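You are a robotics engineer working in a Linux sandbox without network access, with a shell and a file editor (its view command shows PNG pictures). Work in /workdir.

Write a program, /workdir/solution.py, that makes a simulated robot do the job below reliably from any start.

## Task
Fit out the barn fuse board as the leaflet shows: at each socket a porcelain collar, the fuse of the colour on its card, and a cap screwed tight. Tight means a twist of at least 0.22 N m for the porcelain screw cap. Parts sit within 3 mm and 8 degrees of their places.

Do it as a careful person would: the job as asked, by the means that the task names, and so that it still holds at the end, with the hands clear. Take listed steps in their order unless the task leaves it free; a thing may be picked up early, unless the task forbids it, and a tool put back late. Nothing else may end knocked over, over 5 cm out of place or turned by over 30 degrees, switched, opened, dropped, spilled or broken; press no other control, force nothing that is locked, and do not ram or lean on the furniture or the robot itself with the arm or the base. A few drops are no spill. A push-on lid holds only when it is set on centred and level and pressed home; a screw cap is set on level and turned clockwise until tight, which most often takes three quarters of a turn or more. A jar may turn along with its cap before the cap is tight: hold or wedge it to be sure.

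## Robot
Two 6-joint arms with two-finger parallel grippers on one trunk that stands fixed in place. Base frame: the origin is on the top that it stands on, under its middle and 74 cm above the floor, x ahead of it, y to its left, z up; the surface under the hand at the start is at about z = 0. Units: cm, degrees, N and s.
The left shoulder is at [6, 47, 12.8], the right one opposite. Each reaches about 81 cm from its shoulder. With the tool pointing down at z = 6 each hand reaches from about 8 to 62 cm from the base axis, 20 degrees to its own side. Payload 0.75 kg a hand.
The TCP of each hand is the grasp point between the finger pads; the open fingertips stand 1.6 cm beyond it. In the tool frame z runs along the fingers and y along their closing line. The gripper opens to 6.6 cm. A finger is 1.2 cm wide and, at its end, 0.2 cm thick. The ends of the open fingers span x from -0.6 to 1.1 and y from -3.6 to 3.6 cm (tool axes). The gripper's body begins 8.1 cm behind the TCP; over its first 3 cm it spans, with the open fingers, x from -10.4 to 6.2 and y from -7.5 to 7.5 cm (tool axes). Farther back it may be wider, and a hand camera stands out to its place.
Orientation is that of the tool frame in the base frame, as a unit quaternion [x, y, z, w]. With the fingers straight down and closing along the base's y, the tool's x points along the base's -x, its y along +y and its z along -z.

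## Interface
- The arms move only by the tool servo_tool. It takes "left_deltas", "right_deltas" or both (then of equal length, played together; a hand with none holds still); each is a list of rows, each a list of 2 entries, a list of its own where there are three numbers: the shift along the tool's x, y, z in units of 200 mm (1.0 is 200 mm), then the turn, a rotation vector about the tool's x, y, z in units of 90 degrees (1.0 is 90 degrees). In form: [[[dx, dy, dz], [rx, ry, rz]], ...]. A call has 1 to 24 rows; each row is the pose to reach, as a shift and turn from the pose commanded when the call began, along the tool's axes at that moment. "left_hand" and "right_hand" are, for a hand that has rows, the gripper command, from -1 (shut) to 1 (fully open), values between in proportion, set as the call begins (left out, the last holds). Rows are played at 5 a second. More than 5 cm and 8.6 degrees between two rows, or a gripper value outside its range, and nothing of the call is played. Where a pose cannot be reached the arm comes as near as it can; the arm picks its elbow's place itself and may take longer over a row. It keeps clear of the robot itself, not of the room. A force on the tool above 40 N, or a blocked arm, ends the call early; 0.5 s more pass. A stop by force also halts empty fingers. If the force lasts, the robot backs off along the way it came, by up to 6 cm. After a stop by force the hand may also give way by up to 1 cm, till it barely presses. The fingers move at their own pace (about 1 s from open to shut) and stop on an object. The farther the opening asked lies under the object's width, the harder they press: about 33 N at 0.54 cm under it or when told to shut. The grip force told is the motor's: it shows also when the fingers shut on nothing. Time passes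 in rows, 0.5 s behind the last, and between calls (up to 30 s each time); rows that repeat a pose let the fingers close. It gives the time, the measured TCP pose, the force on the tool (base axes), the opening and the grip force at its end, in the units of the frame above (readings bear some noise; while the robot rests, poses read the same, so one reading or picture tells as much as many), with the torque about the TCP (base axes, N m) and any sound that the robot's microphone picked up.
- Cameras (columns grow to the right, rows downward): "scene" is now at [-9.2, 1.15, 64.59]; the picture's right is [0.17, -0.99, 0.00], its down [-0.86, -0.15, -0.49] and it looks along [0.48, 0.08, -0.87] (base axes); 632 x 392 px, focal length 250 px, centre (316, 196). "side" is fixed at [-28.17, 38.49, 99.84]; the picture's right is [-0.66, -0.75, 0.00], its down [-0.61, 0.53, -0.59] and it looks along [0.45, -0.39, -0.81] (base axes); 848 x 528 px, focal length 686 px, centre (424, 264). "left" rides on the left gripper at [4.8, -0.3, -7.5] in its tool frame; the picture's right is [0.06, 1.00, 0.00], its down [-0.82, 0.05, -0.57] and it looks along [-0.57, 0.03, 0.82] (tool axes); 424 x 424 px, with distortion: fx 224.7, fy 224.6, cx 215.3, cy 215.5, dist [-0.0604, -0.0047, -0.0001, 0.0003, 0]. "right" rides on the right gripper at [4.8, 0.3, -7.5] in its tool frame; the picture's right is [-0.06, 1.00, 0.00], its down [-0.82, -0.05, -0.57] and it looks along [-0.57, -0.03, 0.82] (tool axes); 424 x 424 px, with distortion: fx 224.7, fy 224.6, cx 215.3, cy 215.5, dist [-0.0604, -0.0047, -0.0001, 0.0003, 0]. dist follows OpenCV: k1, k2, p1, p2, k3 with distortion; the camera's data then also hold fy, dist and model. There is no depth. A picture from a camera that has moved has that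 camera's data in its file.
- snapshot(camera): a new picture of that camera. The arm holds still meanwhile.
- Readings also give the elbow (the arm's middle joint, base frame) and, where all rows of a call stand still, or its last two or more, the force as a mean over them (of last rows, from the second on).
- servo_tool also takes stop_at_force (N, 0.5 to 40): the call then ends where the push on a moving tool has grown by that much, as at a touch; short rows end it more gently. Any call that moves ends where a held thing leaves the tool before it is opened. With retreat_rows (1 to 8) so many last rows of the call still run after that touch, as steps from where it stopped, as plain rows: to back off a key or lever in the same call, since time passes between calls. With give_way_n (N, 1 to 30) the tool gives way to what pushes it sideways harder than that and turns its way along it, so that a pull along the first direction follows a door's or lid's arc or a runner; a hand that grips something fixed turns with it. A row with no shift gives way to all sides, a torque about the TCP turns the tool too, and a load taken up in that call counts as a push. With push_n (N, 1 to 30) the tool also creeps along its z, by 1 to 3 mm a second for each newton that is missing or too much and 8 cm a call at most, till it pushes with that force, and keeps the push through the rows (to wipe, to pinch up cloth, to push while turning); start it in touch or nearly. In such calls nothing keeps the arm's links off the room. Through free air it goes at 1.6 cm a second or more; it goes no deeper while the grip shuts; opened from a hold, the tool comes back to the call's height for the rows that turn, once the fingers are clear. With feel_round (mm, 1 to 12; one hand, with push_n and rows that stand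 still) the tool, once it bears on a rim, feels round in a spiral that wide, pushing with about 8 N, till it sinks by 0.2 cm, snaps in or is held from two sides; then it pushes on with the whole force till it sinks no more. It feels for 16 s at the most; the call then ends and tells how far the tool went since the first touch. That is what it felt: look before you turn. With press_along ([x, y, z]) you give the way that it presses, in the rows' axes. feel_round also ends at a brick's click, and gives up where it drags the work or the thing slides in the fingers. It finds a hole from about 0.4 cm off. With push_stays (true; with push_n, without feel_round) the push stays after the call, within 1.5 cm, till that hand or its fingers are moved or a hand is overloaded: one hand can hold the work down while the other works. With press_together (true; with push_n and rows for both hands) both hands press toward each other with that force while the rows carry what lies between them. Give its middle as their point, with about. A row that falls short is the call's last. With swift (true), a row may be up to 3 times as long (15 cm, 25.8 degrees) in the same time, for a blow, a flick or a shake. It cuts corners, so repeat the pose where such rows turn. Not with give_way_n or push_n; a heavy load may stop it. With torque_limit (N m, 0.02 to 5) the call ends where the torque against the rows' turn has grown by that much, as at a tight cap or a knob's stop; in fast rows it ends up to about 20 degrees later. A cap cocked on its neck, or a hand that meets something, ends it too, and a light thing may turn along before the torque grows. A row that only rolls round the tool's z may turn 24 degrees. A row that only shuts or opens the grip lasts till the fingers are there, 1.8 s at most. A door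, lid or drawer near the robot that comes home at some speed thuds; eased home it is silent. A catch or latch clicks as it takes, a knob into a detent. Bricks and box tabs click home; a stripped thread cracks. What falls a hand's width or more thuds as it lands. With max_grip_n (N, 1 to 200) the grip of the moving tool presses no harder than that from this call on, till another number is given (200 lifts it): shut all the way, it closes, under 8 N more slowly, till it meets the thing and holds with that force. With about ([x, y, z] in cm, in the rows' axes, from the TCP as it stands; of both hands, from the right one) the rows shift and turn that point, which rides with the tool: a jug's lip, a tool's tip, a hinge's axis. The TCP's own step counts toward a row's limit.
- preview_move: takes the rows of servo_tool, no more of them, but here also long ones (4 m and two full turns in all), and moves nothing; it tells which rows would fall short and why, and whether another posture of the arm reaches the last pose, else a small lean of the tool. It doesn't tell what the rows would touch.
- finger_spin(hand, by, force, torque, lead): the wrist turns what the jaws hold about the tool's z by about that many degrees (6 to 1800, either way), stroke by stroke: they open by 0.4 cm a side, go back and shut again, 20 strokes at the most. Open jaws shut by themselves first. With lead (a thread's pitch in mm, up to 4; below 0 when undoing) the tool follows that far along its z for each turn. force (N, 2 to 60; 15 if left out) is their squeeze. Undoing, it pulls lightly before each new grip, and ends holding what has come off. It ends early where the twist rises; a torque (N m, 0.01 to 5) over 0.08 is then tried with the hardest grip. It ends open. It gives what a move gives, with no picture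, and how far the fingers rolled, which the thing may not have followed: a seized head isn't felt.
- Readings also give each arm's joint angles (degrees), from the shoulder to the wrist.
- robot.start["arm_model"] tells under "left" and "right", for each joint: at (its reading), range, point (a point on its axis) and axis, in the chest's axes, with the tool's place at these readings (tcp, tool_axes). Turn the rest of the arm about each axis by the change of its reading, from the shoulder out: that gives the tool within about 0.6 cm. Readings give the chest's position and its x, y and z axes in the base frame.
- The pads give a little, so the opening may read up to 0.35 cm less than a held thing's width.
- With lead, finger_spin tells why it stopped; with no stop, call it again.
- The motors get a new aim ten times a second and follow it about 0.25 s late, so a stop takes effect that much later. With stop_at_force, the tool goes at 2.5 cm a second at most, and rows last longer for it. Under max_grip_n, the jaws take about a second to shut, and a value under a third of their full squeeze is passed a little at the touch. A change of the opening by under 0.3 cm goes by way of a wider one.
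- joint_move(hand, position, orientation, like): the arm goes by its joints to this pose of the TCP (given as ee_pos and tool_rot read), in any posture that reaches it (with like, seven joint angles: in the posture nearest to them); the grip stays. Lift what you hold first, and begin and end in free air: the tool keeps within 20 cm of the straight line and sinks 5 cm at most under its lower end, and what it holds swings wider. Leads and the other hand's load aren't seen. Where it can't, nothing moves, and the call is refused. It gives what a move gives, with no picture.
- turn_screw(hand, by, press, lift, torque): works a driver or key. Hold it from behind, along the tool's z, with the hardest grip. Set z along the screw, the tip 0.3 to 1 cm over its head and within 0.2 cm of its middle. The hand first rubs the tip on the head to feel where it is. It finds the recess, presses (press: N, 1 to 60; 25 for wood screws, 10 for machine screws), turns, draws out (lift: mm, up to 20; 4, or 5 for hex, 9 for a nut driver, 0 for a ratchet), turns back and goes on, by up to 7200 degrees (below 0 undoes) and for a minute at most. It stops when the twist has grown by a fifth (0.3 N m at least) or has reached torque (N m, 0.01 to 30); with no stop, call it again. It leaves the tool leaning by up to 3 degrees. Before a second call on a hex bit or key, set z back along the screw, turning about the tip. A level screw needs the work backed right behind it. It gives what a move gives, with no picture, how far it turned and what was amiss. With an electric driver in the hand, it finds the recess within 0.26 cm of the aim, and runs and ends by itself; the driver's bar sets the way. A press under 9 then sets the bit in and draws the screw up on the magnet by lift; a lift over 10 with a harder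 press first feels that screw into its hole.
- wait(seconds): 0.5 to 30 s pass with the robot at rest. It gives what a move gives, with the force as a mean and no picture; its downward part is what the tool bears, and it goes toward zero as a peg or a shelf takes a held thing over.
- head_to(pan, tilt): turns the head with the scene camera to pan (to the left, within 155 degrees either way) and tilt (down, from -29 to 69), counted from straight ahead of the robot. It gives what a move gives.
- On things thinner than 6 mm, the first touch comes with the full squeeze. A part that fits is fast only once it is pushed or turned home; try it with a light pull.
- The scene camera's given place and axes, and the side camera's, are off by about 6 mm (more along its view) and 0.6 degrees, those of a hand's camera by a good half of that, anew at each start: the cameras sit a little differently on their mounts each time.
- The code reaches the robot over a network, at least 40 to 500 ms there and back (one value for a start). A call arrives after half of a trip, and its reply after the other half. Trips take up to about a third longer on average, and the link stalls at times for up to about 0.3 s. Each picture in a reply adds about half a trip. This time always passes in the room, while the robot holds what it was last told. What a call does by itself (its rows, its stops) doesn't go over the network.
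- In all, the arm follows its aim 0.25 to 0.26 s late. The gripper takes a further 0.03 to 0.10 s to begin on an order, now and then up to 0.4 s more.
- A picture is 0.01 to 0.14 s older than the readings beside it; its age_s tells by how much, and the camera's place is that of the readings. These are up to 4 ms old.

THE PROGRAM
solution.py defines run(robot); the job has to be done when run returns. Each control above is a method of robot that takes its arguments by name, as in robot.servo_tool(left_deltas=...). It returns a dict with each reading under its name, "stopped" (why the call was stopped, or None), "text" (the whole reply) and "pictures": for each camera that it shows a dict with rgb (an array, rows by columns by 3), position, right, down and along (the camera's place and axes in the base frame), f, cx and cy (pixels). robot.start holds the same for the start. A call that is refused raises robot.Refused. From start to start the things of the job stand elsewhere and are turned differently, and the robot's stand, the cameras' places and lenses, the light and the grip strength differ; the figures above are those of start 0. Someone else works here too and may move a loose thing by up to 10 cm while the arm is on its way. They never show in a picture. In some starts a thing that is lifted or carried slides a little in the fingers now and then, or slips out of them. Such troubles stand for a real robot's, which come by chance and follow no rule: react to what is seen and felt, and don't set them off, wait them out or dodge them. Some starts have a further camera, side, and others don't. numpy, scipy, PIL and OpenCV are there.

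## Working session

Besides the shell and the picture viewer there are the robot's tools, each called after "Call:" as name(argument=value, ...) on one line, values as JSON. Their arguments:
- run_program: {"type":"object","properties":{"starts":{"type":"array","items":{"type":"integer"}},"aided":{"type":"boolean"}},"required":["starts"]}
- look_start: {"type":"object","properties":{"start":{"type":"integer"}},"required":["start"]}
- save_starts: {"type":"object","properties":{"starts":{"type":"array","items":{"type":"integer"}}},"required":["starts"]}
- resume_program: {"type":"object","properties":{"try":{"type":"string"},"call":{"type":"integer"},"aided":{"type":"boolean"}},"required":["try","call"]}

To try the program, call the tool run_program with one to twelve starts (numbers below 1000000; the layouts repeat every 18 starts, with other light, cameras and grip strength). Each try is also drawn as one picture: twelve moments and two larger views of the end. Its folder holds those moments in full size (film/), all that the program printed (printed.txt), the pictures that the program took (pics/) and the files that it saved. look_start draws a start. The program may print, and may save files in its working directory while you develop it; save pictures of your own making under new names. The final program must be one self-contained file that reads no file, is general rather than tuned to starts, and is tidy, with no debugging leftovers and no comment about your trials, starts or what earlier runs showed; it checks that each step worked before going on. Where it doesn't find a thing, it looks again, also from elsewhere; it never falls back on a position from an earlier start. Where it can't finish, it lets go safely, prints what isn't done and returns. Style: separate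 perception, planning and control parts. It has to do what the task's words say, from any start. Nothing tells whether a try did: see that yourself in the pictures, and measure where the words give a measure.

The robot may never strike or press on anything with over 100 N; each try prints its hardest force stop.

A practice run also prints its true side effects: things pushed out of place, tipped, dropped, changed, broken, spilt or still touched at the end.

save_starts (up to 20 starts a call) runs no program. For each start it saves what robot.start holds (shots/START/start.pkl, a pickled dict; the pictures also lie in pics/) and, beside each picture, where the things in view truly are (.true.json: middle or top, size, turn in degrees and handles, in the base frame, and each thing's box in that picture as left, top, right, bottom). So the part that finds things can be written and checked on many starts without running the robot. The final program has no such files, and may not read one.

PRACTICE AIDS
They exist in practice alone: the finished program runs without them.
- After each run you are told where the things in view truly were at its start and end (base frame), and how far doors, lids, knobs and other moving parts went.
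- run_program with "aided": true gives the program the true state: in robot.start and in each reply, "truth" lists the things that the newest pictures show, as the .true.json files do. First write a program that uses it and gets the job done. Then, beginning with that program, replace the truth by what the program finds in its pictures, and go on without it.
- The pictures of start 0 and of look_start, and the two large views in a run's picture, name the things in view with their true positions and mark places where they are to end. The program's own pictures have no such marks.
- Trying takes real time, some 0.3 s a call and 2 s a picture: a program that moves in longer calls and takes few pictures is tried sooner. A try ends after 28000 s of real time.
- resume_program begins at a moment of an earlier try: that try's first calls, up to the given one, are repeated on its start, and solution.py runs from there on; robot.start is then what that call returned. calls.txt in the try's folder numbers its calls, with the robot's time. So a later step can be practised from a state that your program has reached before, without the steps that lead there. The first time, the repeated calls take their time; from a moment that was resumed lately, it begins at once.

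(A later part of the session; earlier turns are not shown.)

```bash
cd /workdir && ls && wc -l src/*.py && cat dev/build.py && cat dev/stub.py && cat dev/harness.py
```

```text
dev
pics
runs
shots
solution.py
src
start0
v
  138 src/a_geometry.py
  146 src/b_shapes.py
  515 src/c_perception.py
   99 src/d_calibration.py
  226 src/e_planning.py
  149 src/f_control.py
  433 src/g_job.py
 1706 total
import glob
def build(path='/workdir/dev/prog.py'):
    open(path,'w').write(''.join(open(f).read() for f in sorted(glob.glob('/workdir/src/*.py'))))
if __name__=='__main__': build()
import sys; sys.path.insert(0,'/workdir/dev')
import prog as P, harness as H
def run(robot): H.main(P,robot)
"""development only: logs what the program sees and does"""
import sys,pickle,time,os,traceback,numpy as np,cv2
np.set_printoptions(precision=2,suppress=True,linewidth=200)
class Spy:
    def __init__(s,robot): s._r=robot;s.start=robot.start;s.Refused=robot.Refused;s.n=0;s.clock=0;s.truth=None;s.last=None
    def __getattr__(s,k):
        f=getattr(s._r,k)
        def g(**kw):
            r=f(**kw);s.n+=1;s.clock=r.get('clock',s.clock)
            if k=='snapshot': s.truth=r.get('truth')
            if r.get('stopped') or k in('finger_spin',) or 'out of reach' in r['text']: log('REPLY',k,r.get('stopped'),[l for l in r['text'].split('\n') if not l.startswith(('left_','right_','chest','head','clock'))])
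            return r
        return g
MAXSB=4;F=None;SPY=None;DATA=[];CUR={}
def log(*a): print(f'[{SPY.n} {SPY.clock:.0f}s]',*a,file=F,flush=True)
def install(P,robot):
    global F,SPY
    F=open('log.txt','w');SPY=Spy(robot);os.makedirs('ov',exist_ok=True)
    def pr(*a): log('PRINT',*a);print(*a) if not str(a[0]).startswith('  ') else None
    P.print=pr
    vi=P.View.__init__
    def init(s,picture,place):
        vi(s,picture,place);s.pic=picture
    P.View.__init__=init
    av=P.Arm.view
    def view(s,picture=None):
        v=av(s,picture);v.name=f'{SPY.n:04d}';v.ov=cv2.resize(v.pic['rgb'],None,fx=2,fy=2,interpolation=cv2.INTER_CUBIC);v.rec=dict(n=SPY.n,side=s.side,q=s.q.copy(),opening=s.opening,place=v.place.copy(),tool=s.tool,held=s.held and (s.held.kind,s.held.colour,s.held.place.copy()),pic={k:x for k,x in v.pic.items() if k!='rgb'},png=cv2.imencode('.png',v.pic['rgb'])[1],fits=[],truth=SPY.truth,caller=sys._getframe(1).f_code.co_name);DATA.append(v.rec)
        cv2.imwrite(f'ov/{v.name}.jpg',v.ov[:,:,::-1]);return v
    P.Arm.view=view
    fe=P.fit_edges
    def fit(view,edges_for,start,pivot,doubt,*a,**k):
        f=fe(view,edges_for,start,pivot,doubt,*a,**k);who=sys._getframe(1).f_code.co_name
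        if hasattr(view,'ov'):
            E=edges_for(P.carry(P.inverse(f.place),view.eye));W=P.carry(f.place,E.points);W=W[view.shows(W)];W=W[~view.hidden(W,k.get('solids',()))] if len(W) else W
            for u in view.project(W): cv2.circle(view.ov,tuple(((u+.5)*16-4).astype(int)),9,(255,0,255) if 'board' in who else (0,255,255) if f.support>.5 else (255,0,0),-1,cv2.LINE_AA,3)
            cv2.imwrite(f'ov/{view.name}.jpg',view.ov[:,:,::-1]);view.rec['fits'].append((who,P.inverse(view.place)@f.place,f.support,f.count))
            d=P.step_between(start,f.place,pivot);log('fit',who if who!='<listcomp>' else 'on_socket',f'sup {f.support:.2f} n {f.count}',d[:3],np.degrees(d[3:]).round(1))
        elif who=='finger_fit': log('fingers',f'sup {f.support:.2f}',f.place[:3,3])
        return f
    P.fit_edges=fit
    fo=P.Arm.follow
    def follow(s,w,*a,**k):
        q0=s.q.copy();t0=s.tool;fo(s,w,*a,**k);g=s.calibration.tool(s.side,w[-1]);e=P.step_between(g,s.tool,g[:3,3])
        log('  move',s.side[0],f'{np.linalg.norm(g[:3,3]-t0[:3,3]):.2f} to',g[:3,3].round(1),'err',e[:3],'dq',np.degrees(w[-1]-q0),'eq',np.degrees(s.q-w[-1]))
    P.Arm.follow=follow
    gr=P.Arm.grip
    def grip(s,o,*a,**k):
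        r=gr(s,o,*a,**k);log('grip',o,'->',s.opening,s.reply[s.side+'_grip_force']);return r
    P.Arm.grip=grip
    se=P.Setback.__init__
    def sinit(s,*a):
        se(s,*a);log('SETBACK',a,[f.name for f in traceback.extract_stack()[-5:-1]]);CUR['sb']=CUR.get('sb',0)+1
        if CUR['sb']>MAXSB: raise RuntimeError('too many setbacks')
    P.Setback.__init__=sinit
    def wrap(cls,name,after=None):
        f=getattr(cls,name)
        def g(s,*a,**k):
            if after is None: log('STEP',name,*[(str(x),x.place[:3,3].round(1)) if isinstance(x,P.Part) else getattr(x,'side',x) for x in a if not callable(x) and not isinstance(x,np.ndarray)])
            r=f(s,*a,**k)
            if after: log(name.upper(),*after(s,a,r))
            return r
        setattr(cls,name,g)
    for n in ('fit','pick','insert','tighten','recover','survey'): wrap(P.Job,n)
    def tr(p):
        T=[t for t in SPY.truth or [] if {'cap':'screw cap','fuse':'cartridge','collar':'collar'}[p.kind] in t['name']]
        t=min(T,key=lambda t:np.linalg.norm(p.middle-t['centre']),default=None);return t and (t['centre'],t.get('tilt'))
    tilt=lambda pl:np.degrees(pl[:2,2]).round(1)
    wrap(P.Job,'put_down',lambda s,a,r:(r.place[:3,3],))
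    wrap(P.Job,'survey',lambda s,a,r:([(p.sort[:3],*p.place[:2,3].round().astype(int).tolist()) for p in s.bench.loose],))
    wrap(P.Job,'see_fitted',lambda s,a,r:(r,str(a[1]),(P.inverse(s.bench.socket(a[2]))@a[1].place)[:3,3],tilt(a[1].place),tr(a[1])))
    wrap(P.Job,'see_held',lambda s,a,r:(str(a[0].held),a[0].held.place[:3,3],tilt(a[0].held.place),'world',a[0].held.moved(a[0].tool).middle,tilt(a[0].tool@a[0].held.place),tr(a[0].held.moved(a[0].tool))))
    wrap(P.Job,'press_in',lambda s,a,r:(r,round(a[2],2),(a[0].tool@a[0].held.place)[:3,3]-a[1][:3,3],a[0].reply[a[0].side+'_contact_force']))
    wrap(P.Arm,'roll',lambda s,a,r:(r,round(np.degrees(s.q[5])),s.tool[:3,3],s.reply[s.side+'_contact_force'],round(s.twist,2)))
    wrap(P.Job,'turn_cap',lambda s,a,r:(r,round(np.degrees(a[0].q[5]),1),round(a[0].twist,2)))
    wrap(P.Planner,'pick_for_socket',lambda s,a,r:(str(a[0]),r and (r.side,round(r.cost,1),round(np.degrees(P.angle_between(r.tool[:3,2],-P.UP))))))
    ji=P.Job.__init__
    def jinit(s,r):
        ji(s,r);CUR['job']=s
    P.Job.__init__=jinit
    sv=P.Job.scene_view
    def scene_view(s,head):
        v=sv(s,head);DATA.append(dict(n=SPY.n,side='scene',place=v.place.copy(),pic={k:x for k,x in v.pic.items() if k!='rgb'},png=cv2.imencode('.png',v.pic['rgb'])[1],fits=[],truth=SPY.truth,held=None,caller='scene'));return v
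    P.Job.scene_view=scene_view
    return SPY
def finish(job=None):
    pickle.dump(dict(data=DATA,state=job and job.calibration.state,mounts=job and job.calibration.mounts,colours=job and job.bench and job.bench.colours),open('data.pkl','wb'))
    if job: log('state',job.calibration.state[:3],[(np.degrees(job.calibration.arm_state(s,None)[:8]),job.calibration.arm_state(s,None)[8:11]) for s in ('left','right')])
def main(P,robot):
    r=install(P,robot)
    try: P.run(r)
    except Exception: log(traceback.format_exc());print(traceback.format_exc()[-500:])
    finish(CUR.get('job'))
```

```bash
cd /workdir && cat src/g_job.py
```

```text
# ------------------------------------------------------------------- the job

HEAD_POSES = ((0, 63), (18, 58), (-18, 58), (0, 69), (0, 50))
# Views of the board for calibration: place along it, heading (both towards the arm's own side), pitch, range.
CALIBRATION_VIEWS = ((5, 0, 0, 23), (3, -35, 25, 19), (9, 30, 0, 16), (-3, -55, 28, 18), (8, 0, -14, 17),
                     (6, -70, 6, 16), (0, -20, 15, 15))
# Places (x, and y towards the arm's own side) over which a hand's camera looks for parts.
LOOKOUTS = ((45, 38), (46, 14), (26, 6), (14, 22))
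TIGHT_TWIST = 0.42      # N m at the motor: the 0.22 N m that is asked, the wrist's friction and a margin
TRIES = 5
HELD_BIAS = {"collar": (-0.11, 0, -0.04)}      # from where a held part is seen to where it is, in the tool frame
# Where a part is aimed at the first go and after each miss: ahead of the socket's axis, and to its side.
DITHER = ((0, 0), (0, 0), (-0.13, 0), (0.13, 0), (0, 0.13), (0, -0.13), (-0.25, 0), (0.25, 0))


class Job:
    def __init__(self, robot):
        self.robot = robot
        self.calibration = Calibration({side: stated_mount(robot.start, side) for side in SIDES})
        self.arms = {side: Arm(robot, side, self.calibration) for side in SIDES}
        self.bench = self.planner = None
        self.busy = None
        self.upset = False
        self.misses = []

    # Moving about

    def rest_joints(self, side):
        return joints_for(side, pose((27, SHOULDER[side][1], 22), pointing_down()))

    def travel(self, arm, q, opening=None):
        if q is None:
            raise Setback(f"the {arm.side} arm cannot reach there")
        if self.busy not in (None, arm):
            self.park()
        self.busy = arm
        arm.anchor()
        way = self.planner.route(arm.side, arm.q, q, max(arm.opening, opening or 0), arm.held)
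        arm.follow(way, **(arm.fingers(opening) if opening else {}))

    def travel_to(self, arm, tool, opening=None):
        self.travel(arm, self.calibration.joints(arm.side, tool), opening)

    def park(self):
        if self.busy:
            self.travel(self.busy, self.rest_joints(self.busy.side))
            self.busy = None

    def lift(self, arm, rise):
        arm.follow([self.planner.raised(arm.side, arm.q, arm.tool[2, 3] + rise * k / 3) for k in (1, 2, 3)], 1.5, arm.sent_is_known)

    # Looking

    def scene_view(self, head):
        self.robot.head_to(pan=head[0], tilt=head[1])
        picture = self.robot.snapshot(camera="scene")["pictures"]["scene"]
        return View(picture, camera_pose(picture))

    def prepare(self):
        """Find the board and calibrate both arms on it."""
        for arm in self.arms.values():
            rest = chain(arm.side, self.rest_joints(arm.side)).tool
            arm.anchor()
            arm.glide(shifted(rest, UP * max(0, arm.tool[2, 3] - rest[2, 3])), 2.0, **arm.fingers(FULL_OPENING))
        for head in HEAD_POSES:
            view = self.scene_view(head)
            if found := find_board(view):
                break
        else:
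            raise Setback("the fuse board was not found")
        board, colours = found
        self.bench = Bench(board, colours, find_leaflet(view, board), find_block(view, board))
        self.planner = Planner(self.bench, self.calibration)
        self.calibration.expect_board(board)
        for arm in self.arms.values():
            self.calibrate(arm)
        self.bench.leaflet, self.bench.block = (None if place is None else self.bench.board @ inverse(board) @ place
                                                for place in (self.bench.leaflet, self.bench.block))

    def calibrate(self, arm):
        own, seen = np.sign(SHOULDER[arm.side][1]), 0
        for along, heading, pitch, distance in CALIBRATION_VIEWS:
            turn = pointing_down(own * heading * DEG, pitch * DEG)
            sight = turn @ rot_y(-17 * DEG) @ UP
            eye = carry(self.bench.board, (-2.5, own * along, 3)) - sight * (distance if seen else 23)
            tool = pose(eye - turn @ self.calibration.mounts[arm.side][:3, 3], turn)
            q = self.planner.drawn_in(arm.side, tool)
            if q is None or self.planner.clearance(arm.side, [q], arm.opening, self.bench.solids())[0] < 2.5:
                continue
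            self.travel(arm, q)
            picture = arm.picture()
            fingers = finger_fit(picture, self.calibration.mounts[arm.side], arm.opening)
            if fingers.support > 0.55:
                self.calibration.saw_fingers(arm.side, fingers)
            seen += self.see_board(arm, arm.view(picture), search=3.5 if seen < 4 else 1.5) is not None
        if seen < 3:
            raise Setback(f"the {arm.side} hand's camera did not find the board")

    def see_board(self, arm, view, search=0.0):
        """The board's pose as this view has it, or None if too little of it shows."""
        bench, expected = self.bench, self.bench.board
        pivot = carry(expected, np.clip(carry(inverse(expected), arm.tool[:3, 3]), (-4, -12, 0), (0, 12, NECK_TOP)))

        def edges_for(eye):
            return board_edges(eye, bench.colours, bench.bare())

        start = expected
        if search:
            edges = board_edges(carry(inverse(expected), view.eye), bench.colours, bench.bare(), 1.0)
            steps = grid(span(search, 0.3), span(search, 0.3), [0], [0], [0], span(8 * DEG, 2.5 * DEG))
            places = np.array([nudged(expected, step, pivot) for step in steps])
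            start = places[sweep(view, edges, places, 3.0).argmax()]
        fit = fit_edges(view, edges_for, start, pivot, doubt_of(1.0, 3 * DEG) if search else doubt_of(0.3, DEG),
                        solids=bench.solids(), reaches=(10, 7, 4, 3, 2, 2) if search else (5, 3, 2, 2))
        if fit.support < 0.5 or fit.count < 45:
            return None
        self.calibration.saw_board(arm.side, arm.q, view, fit, pivot)
        seen = inverse(view.place) @ fit.place
        view.place, bench.board = self.calibration.camera(arm.side, arm.q), self.calibration.board()
        prior = np.linalg.inv(doubt_of(0.1, 0.3 * DEG))
        step = np.linalg.solve(fit.information + prior,
                               fit.information @ step_between(bench.board, view.place @ seen, pivot))
        return nudged(bench.board, step, pivot)

    def overviews(self):
        """Wide views of the bench: from the head, and then from the hands."""
        self.park()
        for index in range(len(HEAD_POSES)):
            view = self.scene_view(HEAD_POSES[(len(self.misses) + index) % len(HEAD_POSES)])
            align_on_board(view, self.bench)
            yield view
        for arm, (x, y) in itertools.product(self.arms.values(), LOOKOUTS):
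            shoulder = SHOULDER[arm.side]
            spot = np.array([x, y * np.sign(shoulder[1]), 21])
            q = self.planner.drawn_in(arm.side, pose(spot, pointing_down(np.arctan2(*(spot - shoulder)[1::-1]), 15 * DEG)))
            if q is not None and self.planner.clearance(arm.side, [q], FULL_OPENING, self.bench.solids())[0] > 3:
                self.travel(arm, q, FULL_OPENING)
                yield arm.view()

    def survey(self):
        """List the loose parts; what a hand has looked for in vain counts for less."""
        found = []
        for view in self.overviews():
            for sureness, part in find_loose_parts(view, self.bench):
                misses = sum(miss.sort == part.sort and np.linalg.norm(miss.middle - part.middle) < 2.5
                             for miss in self.misses)
                found.append((sureness * 0.6 ** misses, part))
            self.bench.loose, complete = surest_parts(found, self.bench.wanted())
            if complete:
                return

    def see_standing(self, view, part, reach):
        """Bring a standing part's place up to date, within reach of where it was thought to be."""
        spots = part.place[:2, 3] + grid(*[span(reach, 0.18)] * 2)
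        solids = self.bench.solids(but_part=part)
        spots = spots[distance_to(solids, np.c_[spots, np.full(len(spots), 0.5)]) > 0]
        for _, fit in standing_parts(view, part.kind, part.colour, spots, solids, 2.0, 3):
            if fit.support > 0.55 and fit.count > 25 and (not part.colour or fuse_colour(view, fit.place) == part.colour):
                part.place = fit.place
                return
        self.misses.append(part)
        raise Setback(f"the {part} is not where it stood")

    def see_held(self, arm, view, solids=()):
        """Measure where the held part sits in the fingers."""
        held, tool = arm.held, arm.tool
        doubt = doubt_of((0.4, 0.08, 0.4), np.array([1.5, 8, 1.5]) * DEG, tool[:3, :3])
        slides = grid(span(1.0, 0.2), [0], span(1.4, 0.2), [0], span(30 * DEG, 5 * DEG), [0])
        place = fit_part(view, held.moved(tool), carry(tool, UP), doubt,
                         slides @ np.kron(np.eye(2), tool[:3, :3].T), solids)
        if place is None or not arm.holds(held.kind):
            raise Setback(f"the {held} is not seen in the fingers")
        held.place = shifted(inverse(tool) @ place, HELD_BIAS.get(held.kind, 0))

    def views_of(self, arm, point):
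        """Views of a point: from where the hand is, and then from other sides."""
        yield arm.view()
        tools = [pose(point + UP * 5.5, pointing_down(heading, pitch)) for heading in HEADINGS for pitch in PITCHES[:3]]
        used = [arm.tool]
        for stance in self.planner.stances(arm.side, tools, 0.5, arm.opening, self.bench.solids()):
            if len(used) < 3 and all(angle_between(stance.tool[:3, 1], tool[:3, 1]) > 40 * DEG for tool in used):
                used.append(stance.tool)
                self.travel_to(arm, stance.tool)
                yield arm.view()

    def see_fitted(self, view, part, socket):
        """Whether the part is seen on the socket; if so, its place is brought up to date."""
        heights = np.linspace(CAP_HOME, SEAT["cap"], 5) if part.kind == "cap" else [SEAT[part.kind]]
        place = fit_on_socket(view, part, self.bench.socket(socket), heights, self.bench.solids(but_part=part))
        if place is not None:
            part.place = place
        return place is not None

    def confirm_fitted(self, arm, part, socket):
        top = carry(self.bench.socket(socket), UP * (SEAT[part.kind] + HEIGHT[part.kind]))
        if not any(self.see_fitted(view, part, socket) for view in self.views_of(arm, top)):
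            raise Setback(f"the {part} is not seen on its seat")

    def aim(self, arm, socket):
        """Look at the held part and the board; gives the socket's pose."""
        view = arm.view()
        self.see_held(arm, view, self.bench.fixed_solids())
        mask_part(view, arm.held.moved(arm.tool))
        board = self.see_board(arm, view)
        return (self.bench.board if board is None else board) @ pose((0, SOCKET_Y[socket], 0))

    # Handling

    def pick(self, part, choose):
        """Take hold of a part and lift it; choose gives the stance for the part as it stands."""
        kind = part.kind
        for _ in range(3):
            stance, planned = choose(), part.place
            if stance is None:
                raise Setback(f"no hand can take the {part} where it is")
            arm, grip = self.arms[stance.side], inverse(pose(planned[:3, 3])) @ stance.tool
            self.travel_to(arm, shifted(stance.tool, UP * hover_rise(kind)), OPENING[kind])
            self.see_standing(arm.view(), part, 3.5)
            if np.linalg.norm((part.place - planned)[:2, 3]) < 1.0:
                break
        else:
            raise Setback(f"the {part} does not stay in one place")
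        goal = pose(part.place[:3, 3]) @ grip
        arm.settle(shifted(goal, UP * (hover_rise(kind) - 1.2)), UP, 0.2, 0.3, 2)
        arm.settle(shifted(goal, UP * 0.3), UP, 0.2, 0.3, 1)
        self.see_standing(arm.view(), part, 0.9)
        arm.settle(pose(part.place[:3, 3]) @ grip, UP, 0.12, 0.12, 4)
        arm.grip(0)
        if not arm.holds(kind):
            raise Setback(f"the fingers did not close on the {part}")
        self.bench.loose.remove(part)
        arm.held = Part(kind, spun_like(inverse(arm.tool) @ part.place, inverse(grip_on(kind, 0))), part.colour)
        arm.held.place[1, 3] = 0
        self.lift(arm, hover_rise(kind))
        self.see_held(arm, arm.view())
        return arm

    def let_go(self, arm):
        """Ease the push, open the fingers and lift them clear; gives the part where it was left."""
        arm.glide(shifted(arm.tool, UP * 0.03), learn=False)
        part, arm.held = arm.held.moved(arm.tool), None
        arm.grip(2 * RADIUS[part.kind] + 1.2)
        self.lift(arm, hover_rise(part.kind) - 0.8)
        return part

    def put_down(self, arm, spots):
        """Stand the held part on the first of the spots that the hand can get to."""
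        held = arm.held
        stances = next(filter(None, (self.planner.spot_stances(arm.side, held, inverse(held.place), spot)
                                     for spot in spots)), None)
        if stances is None:
            raise Setback(f"there is no place to put the {held} down")
        spot = stances[0].tool @ held.place
        self.travel_to(arm, shifted(stances[0].tool, UP * hover_rise(held.kind)))
        self.see_held(arm, arm.view())
        for height in (0.6, 0.12):
            arm.settle(self.planner.tool_for(arm.side, held, shifted(spot, UP * height)), held.place[:3, 3], 0.4, 0.1, 4)
        part = self.let_go(arm)
        self.bench.loose.append(part)
        self.see_standing(arm.view(), part, 1.5)
        return part

    def press_in(self, arm, axis, height, beyond):
        """Lower the held part's foot along the axis, aiming beyond the height; tells whether it got down there."""
        def tool_at(offset):
            return self.planner.tool_for(arm.side, arm.held, shifted(axis, offset))

        def foot():
            return (arm.tool @ arm.held.place)[2, 3] - axis[2, 3]

        arm.glide(tool_at(UP * (height - beyond)), 0.25, learn=False)
        if foot() > height + 0.25:
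            ring = arc(UP * max(height - beyond, foot() - 0.5), 0.3, np.arange(9) * np.pi / 4, UP).points
            way = [self.calibration.joints(arm.side, tool_at(offset)) for offset in (*ring, ring.mean(0))]
            arm.follow([q for q in way if q is not None] or [arm.q], 0.2, learn=False)
            if foot() < ring[0, 2] + 0.25:
                arm.glide(tool_at(UP * (height - beyond)), 0.25, learn=False)
        return foot() < height + 0.25

    def insert(self, arm, socket):
        """Set the held part on its seat, let go of it and check that it is there."""
        held, kind = arm.held, arm.held.kind
        facing = self.planner.facing(arm.side, held, socket)
        if facing is None:
            raise Setback(f"the {held} cannot be set on its socket as it is held")

        def over(axis, rise):
            return self.planner.tool_for(arm.side, held, shifted(axis, UP * (RIM[kind] + rise)))

        def aimed(offset):
            return spun_like(self.aim(arm, socket), facing) @ pose((*offset, 0))

        self.travel_to(arm, over(spun_like(self.bench.socket(socket), facing), 1.4))
        for offset in DITHER:
            for rise, across in ((0.55, 0.12), (0.35, 0.07)):
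                axis = aimed(offset)
                arm.settle(over(axis, rise), held.place[:3, 3], across, 0.2, 4)
            if self.press_in(arm, axis, RIM[kind] - 0.7, 0.0) and self.press_in(arm, axis, SEAT[kind], 0.45):
                self.see_fitted(arm.view(), held.moved(arm.tool), socket)
                break
            self.lift(arm, RIM[kind] + 0.8 - (arm.tool @ held.place)[2, 3])
        else:
            raise Setback(f"the {held} does not go onto its socket")
        part = self.let_go(arm)
        self.confirm_fitted(arm, part, socket)
        self.bench.fitted[socket][kind] = part

    def fit(self, kind, socket):
        """Bring a part to its socket, by way of a spot on the bench if no hand can do it in one go."""
        parts = [part for part in self.bench.loose if part.sort == self.bench.sort_for(kind, socket)]
        if not parts:
            raise Setback(f"no {kind} for this socket was found")
        stances = [self.planner.pick_for_socket(part, socket) for part in parts]
        cost, part = min(((stance.cost if stance else np.inf, part) for stance, part in zip(stances, parts)),
                         key=lambda entry: entry[0])
        relay = self.planner.relay(part, socket) if cost > 7 else None
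        if relay and relay[0].cost + 3 < cost:
            spot = relay[1]
            arm = self.pick(part, lambda: self.planner.pick_for_spot(part, spot))
            part = self.put_down(arm, [spot])
        self.insert(self.pick(part, lambda: self.planner.pick_for_socket(part, socket)), socket)

    def tighten(self, socket):
        """Screw a cap down stroke by stroke, until it takes the twist and is seen to be home."""
        plan, cap = self.planner.screwing(socket), self.bench.fitted[socket]["cap"]
        arm, opening = self.arms[plan.side], 2 * RADIUS["cap"] + 1.5
        self.travel(arm, self.planner.on_cap(plan, cap, hover_rise("cap") - 0.5), opening)
        arm.settle(self.calibration.tool(arm.side, self.planner.on_cap(plan, cap, 2.2)), UP, 0.25, 0.3, 3)
        for _ in range(3 + int(5 * 2 * np.pi / (plan.last - plan.first))):
            seen = self.see_fitted(arm.view(), cap, socket)
            to_go = cap.place[2, 3] - CAP_HOME
            arm.settle(self.calibration.tool(arm.side, self.planner.on_cap(plan, cap, 0)), UP, 0.1, 0.2, 4)
            arm.grip(0)
            if not arm.holds("cap"):
                raise Setback("the fingers did not close on the cap")
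            if cap.place[2, 3] > SEAT["cap"] - 0.2:
                arm.glide(shifted(arm.tool, UP * -0.3), learn=False)
            tight = self.turn_cap(arm, plan.last, seen * (to_go - 0.2) / THREAD_PITCH * 2 * np.pi)
            arm.grip(opening)
            if tight:
                self.lift(arm, hover_rise("cap") - 0.8)
                self.confirm_fitted(arm, cap, socket)
                if cap.place[2, 3] > CAP_HOME + 0.4:
                    raise Setback("the cap jams before it is home")
                self.bench.tight.add(socket)
                return
            arm.roll(plan.first - arm.q[5], 20 * DEG)
        raise Setback("the cap does not get tight")

    def turn_cap(self, arm, last, free):
        """Turn the gripped cap until the wrist is at the angle last, or the cap is tight; tells whether it is.

        The thread is known to run on for the angle free; beyond that the cap is turned slowly.
        """
        brisk_until = min(last - 6 * DEG, arm.q[5] + free)
        while last - arm.q[5] > 10 * DEG:
            step, until = (6 * DEG, brisk_until) if brisk_until - arm.q[5] > 10 * DEG else (2 * DEG, last - 6 * DEG)
            ran = arm.roll(min(24 * step, until - arm.q[5]), step, THREAD_PITCH, torque_limit=0.2)
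            if (not ran or arm.twist > 0.2) and self.takes_twist(arm):
                return True
        return False

    def takes_twist(self, arm):
        """Turn on by single degrees; tells whether the twist builds up before the cap gives way."""
        began = arm.q[5]
        for _ in range(16):
            if arm.twist > TIGHT_TWIST:
                return True
            if arm.q[5] > began + 8 * DEG:
                return False
            arm.send([arm.sent + np.r_[np.zeros(5), DEG]] * 3)
        raise Setback("the wrist does not turn")

    # Going through the job

    def recover(self):
        """Get the hand empty and clear of things after a setback, and look over the bench again."""
        arm = self.busy
        if arm:
            arm.grip(0 if arm.held else min(FULL_OPENING, arm.opening + 1.2))
            if arm.held and not arm.holds(arm.held.kind):
                arm.held = None
            self.lift(arm, max(1.0, 13 - arm.tool[2, 3]))
            if arm.held:
                here = arm.tool[:2, 3]
                spots = self.planner.free_spots(arm.held, lambda spots: np.linalg.norm(spots - here, axis=1))
                self.put_down(arm, itertools.islice(spots, 25))
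        self.survey()

    def attempt(self, step, *arguments):
        for _ in range(TRIES):
            try:
                if self.upset:
                    self.recover()
                self.upset = False
                step(*arguments)
                return
            except Setback as setback:
                print(f"Setback: {setback}.")
                self.upset = True

    def work(self):
        bench = self.bench
        for index, kind in enumerate(KINDS):
            self.survey()
            supply = np.mean([part.place[1, 3] for part in bench.loose if part.kind == kind] or [0])
            for socket in sorted(SOCKETS, key=lambda socket: -abs(bench.socket(socket)[1, 3] - supply)):
                if len(bench.fitted[socket]) == index:
                    self.attempt(self.fit, kind, socket)
                if "cap" in bench.fitted[socket]:
                    self.attempt(self.tighten, socket)

    def undone(self):
        if self.bench is None:
            return ["the whole board"]
        lacking = [f"the {kind} at the {self.bench.colours[socket]} card"
                   for socket in SOCKETS for kind in KINDS if kind not in self.bench.fitted[socket]]
        return lacking + [f"tightening at the {self.bench.colours[socket]} card"
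                          for socket in SOCKETS if socket not in self.bench.tight]


def run(robot):
    job = Job(robot)
    try:
        job.prepare()
        job.work()
        job.park()
    except (Setback, robot.Refused) as trouble:
        print(f"Given up: {trouble}.")
    undone = job.undone()
    print("Not done: " + "; ".join(undone) if undone else "All four sockets are fitted out and their caps are tight.")
```

```bash
cd /workdir && cat src/a_geometry.py src/b_shapes.py src/f_control.py
```

```text
"""Fit out the barn fuse board: a collar, a fuse and a tight cap at each socket.

Lengths are in cm and angles in radians. Poses are 4 x 4 matrices, in the base
frame unless said otherwise. The file has these parts: geometry, the robot's and
the things' shapes, perception, calibration, planning, control and the job.
"""
import contextlib
import itertools
from collections import Counter, namedtuple

import cv2
import numpy as np
from scipy.spatial.transform import Rotation

DEG = np.pi / 180
UP = np.array([0.0, 0.0, 1.0])


class Setback(Exception):
    """A step did not work out; it may be tried again."""


# ------------------------------------------------------------------ geometry

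def rot(vector):
    return cv2.Rodrigues(np.asarray(vector, float))[0]


def rot_y(angle):
    c, s = np.cos(angle), np.sin(angle)
    return np.array([[c, 0, s], [0, 1, 0], [-s, 0, c]])


def rot_z(angle):
    c, s = np.cos(angle), np.sin(angle)
    return np.array([[c, -s, 0], [s, c, 0], [0, 0, 1]])


def rot_vector(matrix):
    return Rotation.from_matrix(matrix).as_rotvec()


def pose(position=(0, 0, 0), turn=np.eye(3)):
    place = np.eye(4)
    place[:3, :3], place[:3, 3] = turn, position
    return place


def inverse(place):
    return pose(-place[:3, :3].T @ place[:3, 3], place[:3, :3].T)


def carry(place, points):
    return np.asarray(points) @ place[:3, :3].T + place[:3, 3]


def shifted(place, offset):
    return pose(place[:3, 3] + offset, place[:3, :3])


def nudged(place, step, pivot):
    """The pose turned by step[3:] about the pivot and shifted by step[:3]."""
    turn = rot(step[3:])
    return pose(pivot + turn @ (place[:3, 3] - pivot) + step[:3], turn @ place[:3, :3])


def step_between(start, end, pivot):
    """The step that nudges start into end."""
    motion = end @ inverse(start)
    return np.r_[carry(motion, pivot) - pivot, rot_vector(motion[:3, :3])]


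def unit(vectors):
    vectors = np.asarray(vectors, float)
    return vectors / (np.linalg.norm(vectors, axis=-1, keepdims=True) + 1e-12)


def angle_between(a, b):
    return np.arctan2(np.linalg.norm(np.cross(a, b)), np.dot(a, b))


def turn_onto(a, b):
    """The smallest rotation that takes direction a to direction b."""
    return rot(unit(np.cross(a, b)) * angle_between(a, b))


def spun_like(place, other):
    """The pose of a round thing, spun about its axis so that it is as near to the other as can be."""
    return pose(place[:3, 3], turn_onto(other[:3, 2], place[:3, 2]) @ other[:3, :3])


def wrapped(angle):
    return (angle + np.pi) % (2 * np.pi) - np.pi


def span(reach, step):
    count = int(round(reach / step))
    return np.arange(-count, count + 1) * step


def grid(*axes):
    return np.stack(np.meshgrid(*axes, indexing="ij"), -1).reshape(-1, len(axes)).astype(float)


def outside_by(excess):
    return np.linalg.norm(np.maximum(excess, 0), axis=-1) + np.minimum(excess.max(-1), 0)


class Box:
    def __init__(self, place, low, high):
        self.half = (np.array(high) - low) / 2
        self.place = place @ pose((np.array(high) + low) / 2)
        self.back = inverse(self.place)

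    def distance(self, points):
        return outside_by(np.abs(carry(self.back, points)) - self.half)


class Drum:
    """A cylinder, or a tube, along the z axis of its pose."""

    def __init__(self, place, radius, bottom, top, bore=-1e3):
        self.radius, self.bore, self.half = radius, bore, (top - bottom) / 2
        self.place = place @ pose((0, 0, (top + bottom) / 2))
        self.back = inverse(self.place)

    def distance(self, points):
        local = carry(self.back, points)
        out = np.hypot(local[..., 0], local[..., 1])
        radial = np.maximum(out - self.radius, self.bore - out)
        return outside_by(np.stack([radial, np.abs(local[..., 2]) - self.half], -1))


def distance_to(solids, points):
    nearest = np.full(np.shape(points)[:-1], 1e3)
    for solid in solids:
        nearest = np.minimum(nearest, solid.distance(points))
    return nearest


# --------------------------------------------------------- the robot's shape

SIDES = ("left", "right")
SHOULDER = {"left": np.array([6, 47, 12.8]), "right": np.array([6, -47, 12.8])}
JOINT_SIGNS = {"left": np.array([-1, 1, 1, -1, 1, -1]), "right": np.ones(6)}
UPPER_ARM, FOREARM, HAND = np.array([5.955, 0, 30.0]), 30.0, 19.98
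JOINT_LOW = np.array([-172, -100, 17, -171, 8, -171]) * DEG
JOINT_HIGH = np.array([172, 68, 172, 171, 122, 171]) * DEG
FULL_OPENING = 6.6

Chain = namedtuple("Chain", "tool elbow wrist axes pivots")


def chain(side, q):
    """Forward kinematics: tool pose, elbow, wrist, and the six joint axes with a point on each."""
    waist = rot_z(q[0])
    fore = waist @ rot_y(q[1] + q[2])
    rolled = fore @ rot_z(q[3])
    tool = rolled @ rot_y(q[4]) @ rot_z(q[5])
    elbow = SHOULDER[side] + waist @ rot_y(q[1]) @ UPPER_ARM
    wrist = elbow + FOREARM * fore[:, 2]
    axes = np.array([UP, waist[:, 1], waist[:, 1], fore[:, 2], rolled[:, 1], tool[:, 2]])
    pivots = np.array([SHOULDER[side], SHOULDER[side], elbow, wrist, wrist, wrist])
    return Chain(pose(wrist + HAND * tool[:, 2], tool), elbow, wrist, axes, pivots)


def joint_loads(side, q):
    """The torque of the arm's own weight about each joint, in link weights times metres."""
    links = chain(side, q)
    middles = np.array([SHOULDER[side] + links.elbow, links.elbow + links.wrist, links.wrist + links.tool[:3, 3]]) / 2
    carried = np.array([[1, 0.8, 1], [1, 0.8, 1], [0, 0.8, 1], [0, 0, 1], [0, 0, 1], [0, 0, 1]])
    levers = (carried[:, :, None] * (middles - links.pivots[:, None])).sum(1)
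    return (links.axes * np.cross(levers, -UP)).sum(1) / 100


def joints_for(side, tool):
    """Inverse kinematics, elbow up; None where the arm cannot stretch that far."""
    reach = tool[:3, 3] - HAND * tool[:3, 2] - SHOULDER[side]
    upper, length = np.linalg.norm(UPPER_ARM), np.linalg.norm(reach)
    cosine = (length ** 2 - upper ** 2 - FOREARM ** 2) / (2 * upper * FOREARM)
    if abs(cosine) >= 1:
        return None
    bend, offset = np.arccos(cosine), np.arctan2(UPPER_ARM[0], UPPER_ARM[2])
    waist = np.arctan2(reach[1], reach[0])
    shoulder = (np.arccos(reach[2] / length) - offset
                - np.arctan2(FOREARM * np.sin(bend), upper + FOREARM * cosine))
    hand = (rot_z(waist) @ rot_y(shoulder + bend + offset)).T @ tool[:3, :3]
    return np.array([waist, shoulder, bend + offset, np.arctan2(hand[1, 2], hand[0, 2]),
                     np.arccos(np.clip(hand[2, 2], -1, 1)), np.arctan2(hand[2, 1], -hand[2, 0])])


def pointing_down(heading=0.0, pitch=0.0):
    """Tool orientation: the camera looks towards heading, the fingers lean that way by pitch."""
    return rot_z(heading) @ rot_y(np.pi - pitch)


def hand_balls(opening):
    """Balls (x, y, z, radius) in the tool frame that cover the hand."""
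    finger = [(x, 0.15, 1.3, 0.3) for x in (-0.2, 0.3, 0.8)]
    finger += [(x, 0.3, 0.6, 0.5) for x in (-0.1, 0.7)]
    finger += [(0.2, 0.6, -0.5, 1.0), (0.1, 1.1, -2.2, 1.6), (0, 1.6, -4.4, 2.3), (0, 1.8, -6.5, 2.5)]
    balls = [(x, sign * (opening / 2 + y), z, r) for x, y, z, r in finger for sign in (1, -1)]
    balls += [(x, y, -9.6, 1.5) for x in (-4, 0, 4.7) for y in (-6, -3, 0, 3, 6)]
    balls += [(-7.6, y, z, 3.0) for y in (-1.5, 1.5) for z in (-11, -15)]
    balls += [(4.8, 0, -8.3, 1.8), (0, 0, -13, 5.0), (0, 0, -18, 4.5)]
    return np.array(balls)


def robot_solids():
    """The camera mast and the two arm stands."""
    solids = [Drum(pose(), 5.2, 0, 9), Drum(pose((0, 0, 4), rot_y(-14 * DEG)), 3.0, 0, 70)]
    for side in SIDES:
        stand = pose(SHOULDER[side] * [1, 1, 0])
        solids += [Drum(stand, 11, 0, 2), Drum(stand, 6.5, 0, 16), Box(stand, (-22, -6, 0), (0, 6, 7))]
    return solids


# -------------------------------------------------------- the things' shapes

# Parts are round about their z axis and stand on their origin.
KINDS = ("collar", "fuse", "cap")
RADIUS = {"collar": 2.35, "fuse": 1.1, "cap": 1.75}
HEIGHT = {"collar": 1.1, "fuse": 5.0, "cap": 3.5}
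COLLAR_BORE = 1.67
HUES = {"green": 135, "blue": 222, "red": 0, "yellow": 48}

# The board's origin lies on the bench under the middle of its row of sockets; the cards are on its -x side.
SOCKETS = range(4)
SOCKET_Y = (1.5 - np.arange(4)) * 7.38
CARD_X, CARD_Y, CARD_HALF = -5.18, (10.865, 3.49, -3.49, -10.865), (1.61, 3.11)
PATCH_Y, PATCH_HALF = 1.86, (1.337, 0.985)
BASE_X, BASE_HALF_Y = (-2.985, 2.9), 2.73
PLATE_TOP, BASE_TOP, NECK_TOP = 1.7, 4.015, 5.23
NECK_RADIUS, NECK_BORE = 1.585, 1.467
RIM = {"collar": NECK_TOP, "fuse": NECK_TOP, "cap": 7.2}    # height of a part's foot where it can first touch
SEAT = {"collar": 4.17, "fuse": 2.15, "cap": 5.28}          # and where it comes to rest
CAP_HOME, THREAD_PITCH = 4.2, 0.365                         # a tight cap's foot

LEAFLET_WIDTH, LEAFLET_LENGTH, LEAFLET_LEAN = 42.0, 29.7, 26 * DEG
BLOCK_HALF, BLOCK_TOP = (2.4, 11.2), 2.2
BENCH_BACK, BENCH_HALF_WIDTH = 43.0, 65.0                   # from the board


class Part:
    def __init__(self, kind, place, colour=None):
        self.kind, self.place, self.colour = kind, place, colour

    def __str__(self):
        return f"{self.colour} {self.kind}" if self.colour else self.kind

    @property
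    def sort(self):
        """Parts of one sort can stand in for each other."""
        return self.colour or self.kind

    @property
    def middle(self):
        return carry(self.place, UP * HEIGHT[self.kind] / 2)

    def moved(self, motion):
        return Part(self.kind, motion @ self.place, self.colour)

    def solid(self):
        bore = {"bore": COLLAR_BORE} if self.kind == "collar" else {}
        return Drum(self.place, RADIUS[self.kind], 0, HEIGHT[self.kind], **bore)


def board_solids(board, sockets):
    solids = [Box(board, (-7.8, -16.3, 0), (5.0, 16.3, PLATE_TOP))]
    for index in sockets:
        socket = board @ pose((0, SOCKET_Y[index], 0))
        solids.append(Box(socket, (BASE_X[0], -BASE_HALF_Y, 0), (BASE_X[1], BASE_HALF_Y, BASE_TOP)))
        solids.append(Drum(socket, NECK_RADIUS, BASE_TOP, NECK_TOP, NECK_BORE))
    return solids


def leaflet_solid(foot):
    """The leaflet leans back from the middle of its front edge."""
    return Box(foot @ pose(turn=rot_y(LEAFLET_LEAN)), (0, -LEAFLET_WIDTH / 2, 0),
               (18, LEAFLET_WIDTH / 2, LEAFLET_LENGTH))


def block_solid(place):
    return Box(place, (-BLOCK_HALF[0], -BLOCK_HALF[1], 0), (*BLOCK_HALF, BLOCK_TOP))


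# ------------------------------------------------------------------- control

def read_joints(reply, side):
    """Joint angles that agree best with all the rounded readings of a reply."""
    told = np.delete(reply[f"{side}_joint angles"], 2) * DEG * JOINT_SIGNS[side]
    tool = pose(reply[f"{side}_ee_pos"], Rotation.from_quat(reply[f"{side}_tool_rot"]).as_matrix())
    links = chain(side, told)
    slope = np.vstack([np.cross(links.axes, links.tool[:3, 3] - links.pivots).T, links.axes.T, np.eye(6)])
    miss = np.r_[step_between(links.tool, tool, links.tool[:3, 3]), np.zeros(6)]
    noise = np.r_[[0.01] * 3, [6e-4] * 9]
    return told + np.linalg.lstsq(slope / noise[:, None], miss / noise, rcond=None)[0]


def stated_mount(start, side):
    return inverse(chain(side, read_joints(start, side)).tool) @ camera_pose(start["pictures"][side])


class Arm:
    """Moves one arm by its joints, leading each by the amount that its weight and friction hold it back."""

    def __init__(self, robot, side, calibration):
        self.robot, self.side, self.calibration = robot, side, calibration
        self.take(robot.start)
        self.sent = self.q.copy()
        self.sent_is_known = False
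        self.rising = np.zeros(6, bool)
        self.learned_lead = np.zeros((2, 6))
        self.held = None

    def take(self, reply):
        self.reply = reply
        self.q = read_joints(reply, self.side)
        self.opening = reply[f"{self.side}_opening"]

    @property
    def tool(self):
        return self.calibration.tool(self.side, self.q)

    def command_for(self, q):
        load, way = joint_loads(self.side, q), np.where(self.rising, 1, -1)
        lead = (way * (0.15 + 0.75 * np.abs(load)) - 1.2 * load) * DEG
        return q + lead + np.where(self.rising, self.learned_lead[1], self.learned_lead[0])

    def anchor(self):
        """Rows count from the last command, which a stop leaves unknown; in free air this sets it anew."""
        if not self.sent_is_known:
            command = self.q - 1.2 * DEG * joint_loads(self.side, self.q)
            tool = chain(self.side, command).tool
            like = np.insert(command / DEG * JOINT_SIGNS[self.side], 2, 0)
            with contextlib.suppress(self.robot.Refused):
                self.take(self.robot.joint_move(hand=self.side, position=tool[:3, 3].tolist(), like=like.tolist(),
                                                orientation=Rotation.from_matrix(tool[:3, :3]).as_quat().tolist()))
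                self.sent, self.sent_is_known = command, not self.reply["stopped"]

    def rows(self, commands):
        back = inverse(chain(self.side, self.sent).tool)
        steps = [back @ chain(self.side, q).tool for q in commands]
        return [[(step[:3, 3] / 20).tolist(), (rot_vector(step[:3, :3]) / (90 * DEG)).tolist()] for step in steps]

    def play(self, rows, last, **options):
        """Play rows that end at the joint command last; tells whether they ran to their end."""
        self.take(self.robot.servo_tool(**{f"{self.side}_deltas": rows}, **options))
        ran = not self.reply["stopped"] and "out of reach" not in self.reply["text"]
        if ran and last is not None:
            self.sent = last
        else:
            self.sent, self.sent_is_known = self.q.copy(), False
        return ran

    def send(self, commands, **options):
        chunks = [commands[first:first + 24] for first in range(0, len(commands), 24)]
        return all(self.play(self.rows(chunk), chunk[-1], **options) for chunk in chunks)

    def fingers(self, opening):
        return {f"{self.side}_hand": float(np.clip(2 * opening / FULL_OPENING - 1, -1, 1))}

    def follow(self, waypoints, stride=2.5, learn=True, **options):
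        rows = spaced_out(self.side, [self.q.copy()] + list(waypoints), stride, 5.5 * DEG)[1:]
        if len(rows) > 2:
            rows.insert(-1, 0.25 * rows[-2] + 0.75 * rows[-1])
        commands, turned_at = [], self.q
        for q in rows + rows[-1:]:
            moved = np.abs(q - turned_at) > 0.04 * DEG
            self.rising = np.where(moved, q > turned_at, self.rising)
            turned_at = np.where(moved, q, turned_at)
            commands.append(self.command_for(q))
        if not self.send(commands, **options):
            raise Setback(f"the {self.side} arm was stopped: {self.reply['stopped'] or 'out of reach'}")
        if learn:
            short = np.clip(rows[-1] - self.q, -0.5 * DEG, 0.5 * DEG)
            lead = self.learned_lead + short * np.where([~self.rising, self.rising], 0.6, 0.3)
            middle, half = np.clip(lead.mean(0), -DEG, DEG), np.clip((lead[1] - lead[0]) / 2, -0.1 * DEG, 0.2 * DEG)
            self.learned_lead = middle + np.outer((-1, 1), half)

    def glide(self, tool, stride=1.0, **options):
        """Move the tool along a straight line."""
        start = self.tool
        step = step_between(start, tool, start[:3, 3])
        count = int(np.linalg.norm(step[:3]) / stride) + 1
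        waypoints = [self.calibration.joints(self.side, nudged(start, step * k / count, start[:3, 3]))
                     for k in range(1, count + 1)]
        if waypoints[-1] is None:
            raise Setback(f"the {self.side} arm cannot reach there")
        self.follow([q for q in waypoints if q is not None], 1.5 * stride, **options)

    def settle(self, tool, point, across, along, tries=5):
        """Bring a point that rides with the tool to its place, within across sideways and along in height."""
        for attempt in range(tries + 1):
            miss = step_between(self.tool, tool, carry(self.tool, point))
            if np.linalg.norm(miss[:2]) < across and abs(miss[2]) < along and np.linalg.norm(miss[3:]) < 1.2 * DEG:
                return True
            if attempt < tries:
                self.glide(tool, 0.6)
        return False

    def roll(self, angle, step, pitch=0.0, **options):
        """Turn the wrist alone, advancing by pitch for each full turn; tells whether nothing stopped it."""
        turns = np.linspace(0, angle, min(24, int(abs(angle) / step) + 1) + 1)[1:]
        rows = [[[0, 0, float(turn * pitch / (2 * np.pi) / 20)], [0, 0, float(turn / (90 * DEG))]] for turn in turns]
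        goal = chain(self.side, self.sent).tool @ pose(UP * angle * pitch / (2 * np.pi), rot_z(angle))
        return self.play(rows, joints_for(self.side, goal), **options)

    @property
    def twist(self):
        """The torque with which the wrist turns clockwise, seen from behind the tool."""
        return -float(np.dot(self.reply[f"{self.side}_ft_torque"], self.tool[:3, 2]))

    def holds(self, kind):
        return abs(self.opening - 2 * RADIUS[kind] + 0.1) < 0.4

    def grip(self, opening):
        """Set the fingers' opening, or shut them, and give them time to get there."""
        self.send([self.sent] * (4 + int(abs(opening - self.opening) * 0.6)), **self.fingers(opening))

    def picture(self):
        """A picture of the hand's camera; the arm's readings are brought up to its moment."""
        picture = self.robot.snapshot(camera=self.side)["pictures"][self.side]
        q = joints_for(self.side, camera_pose(picture) @ inverse(self.calibration.mounts[self.side]))
        if q is not None and np.abs(q - self.q).max() < 3 * DEG:
            self.q = q
        return picture

    def view(self, picture=None):
        picture = picture or self.picture()
        view = View(picture, self.calibration.camera(self.side, self.q))
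        mask_hand(view, self.tool, self.opening)
        return view
```

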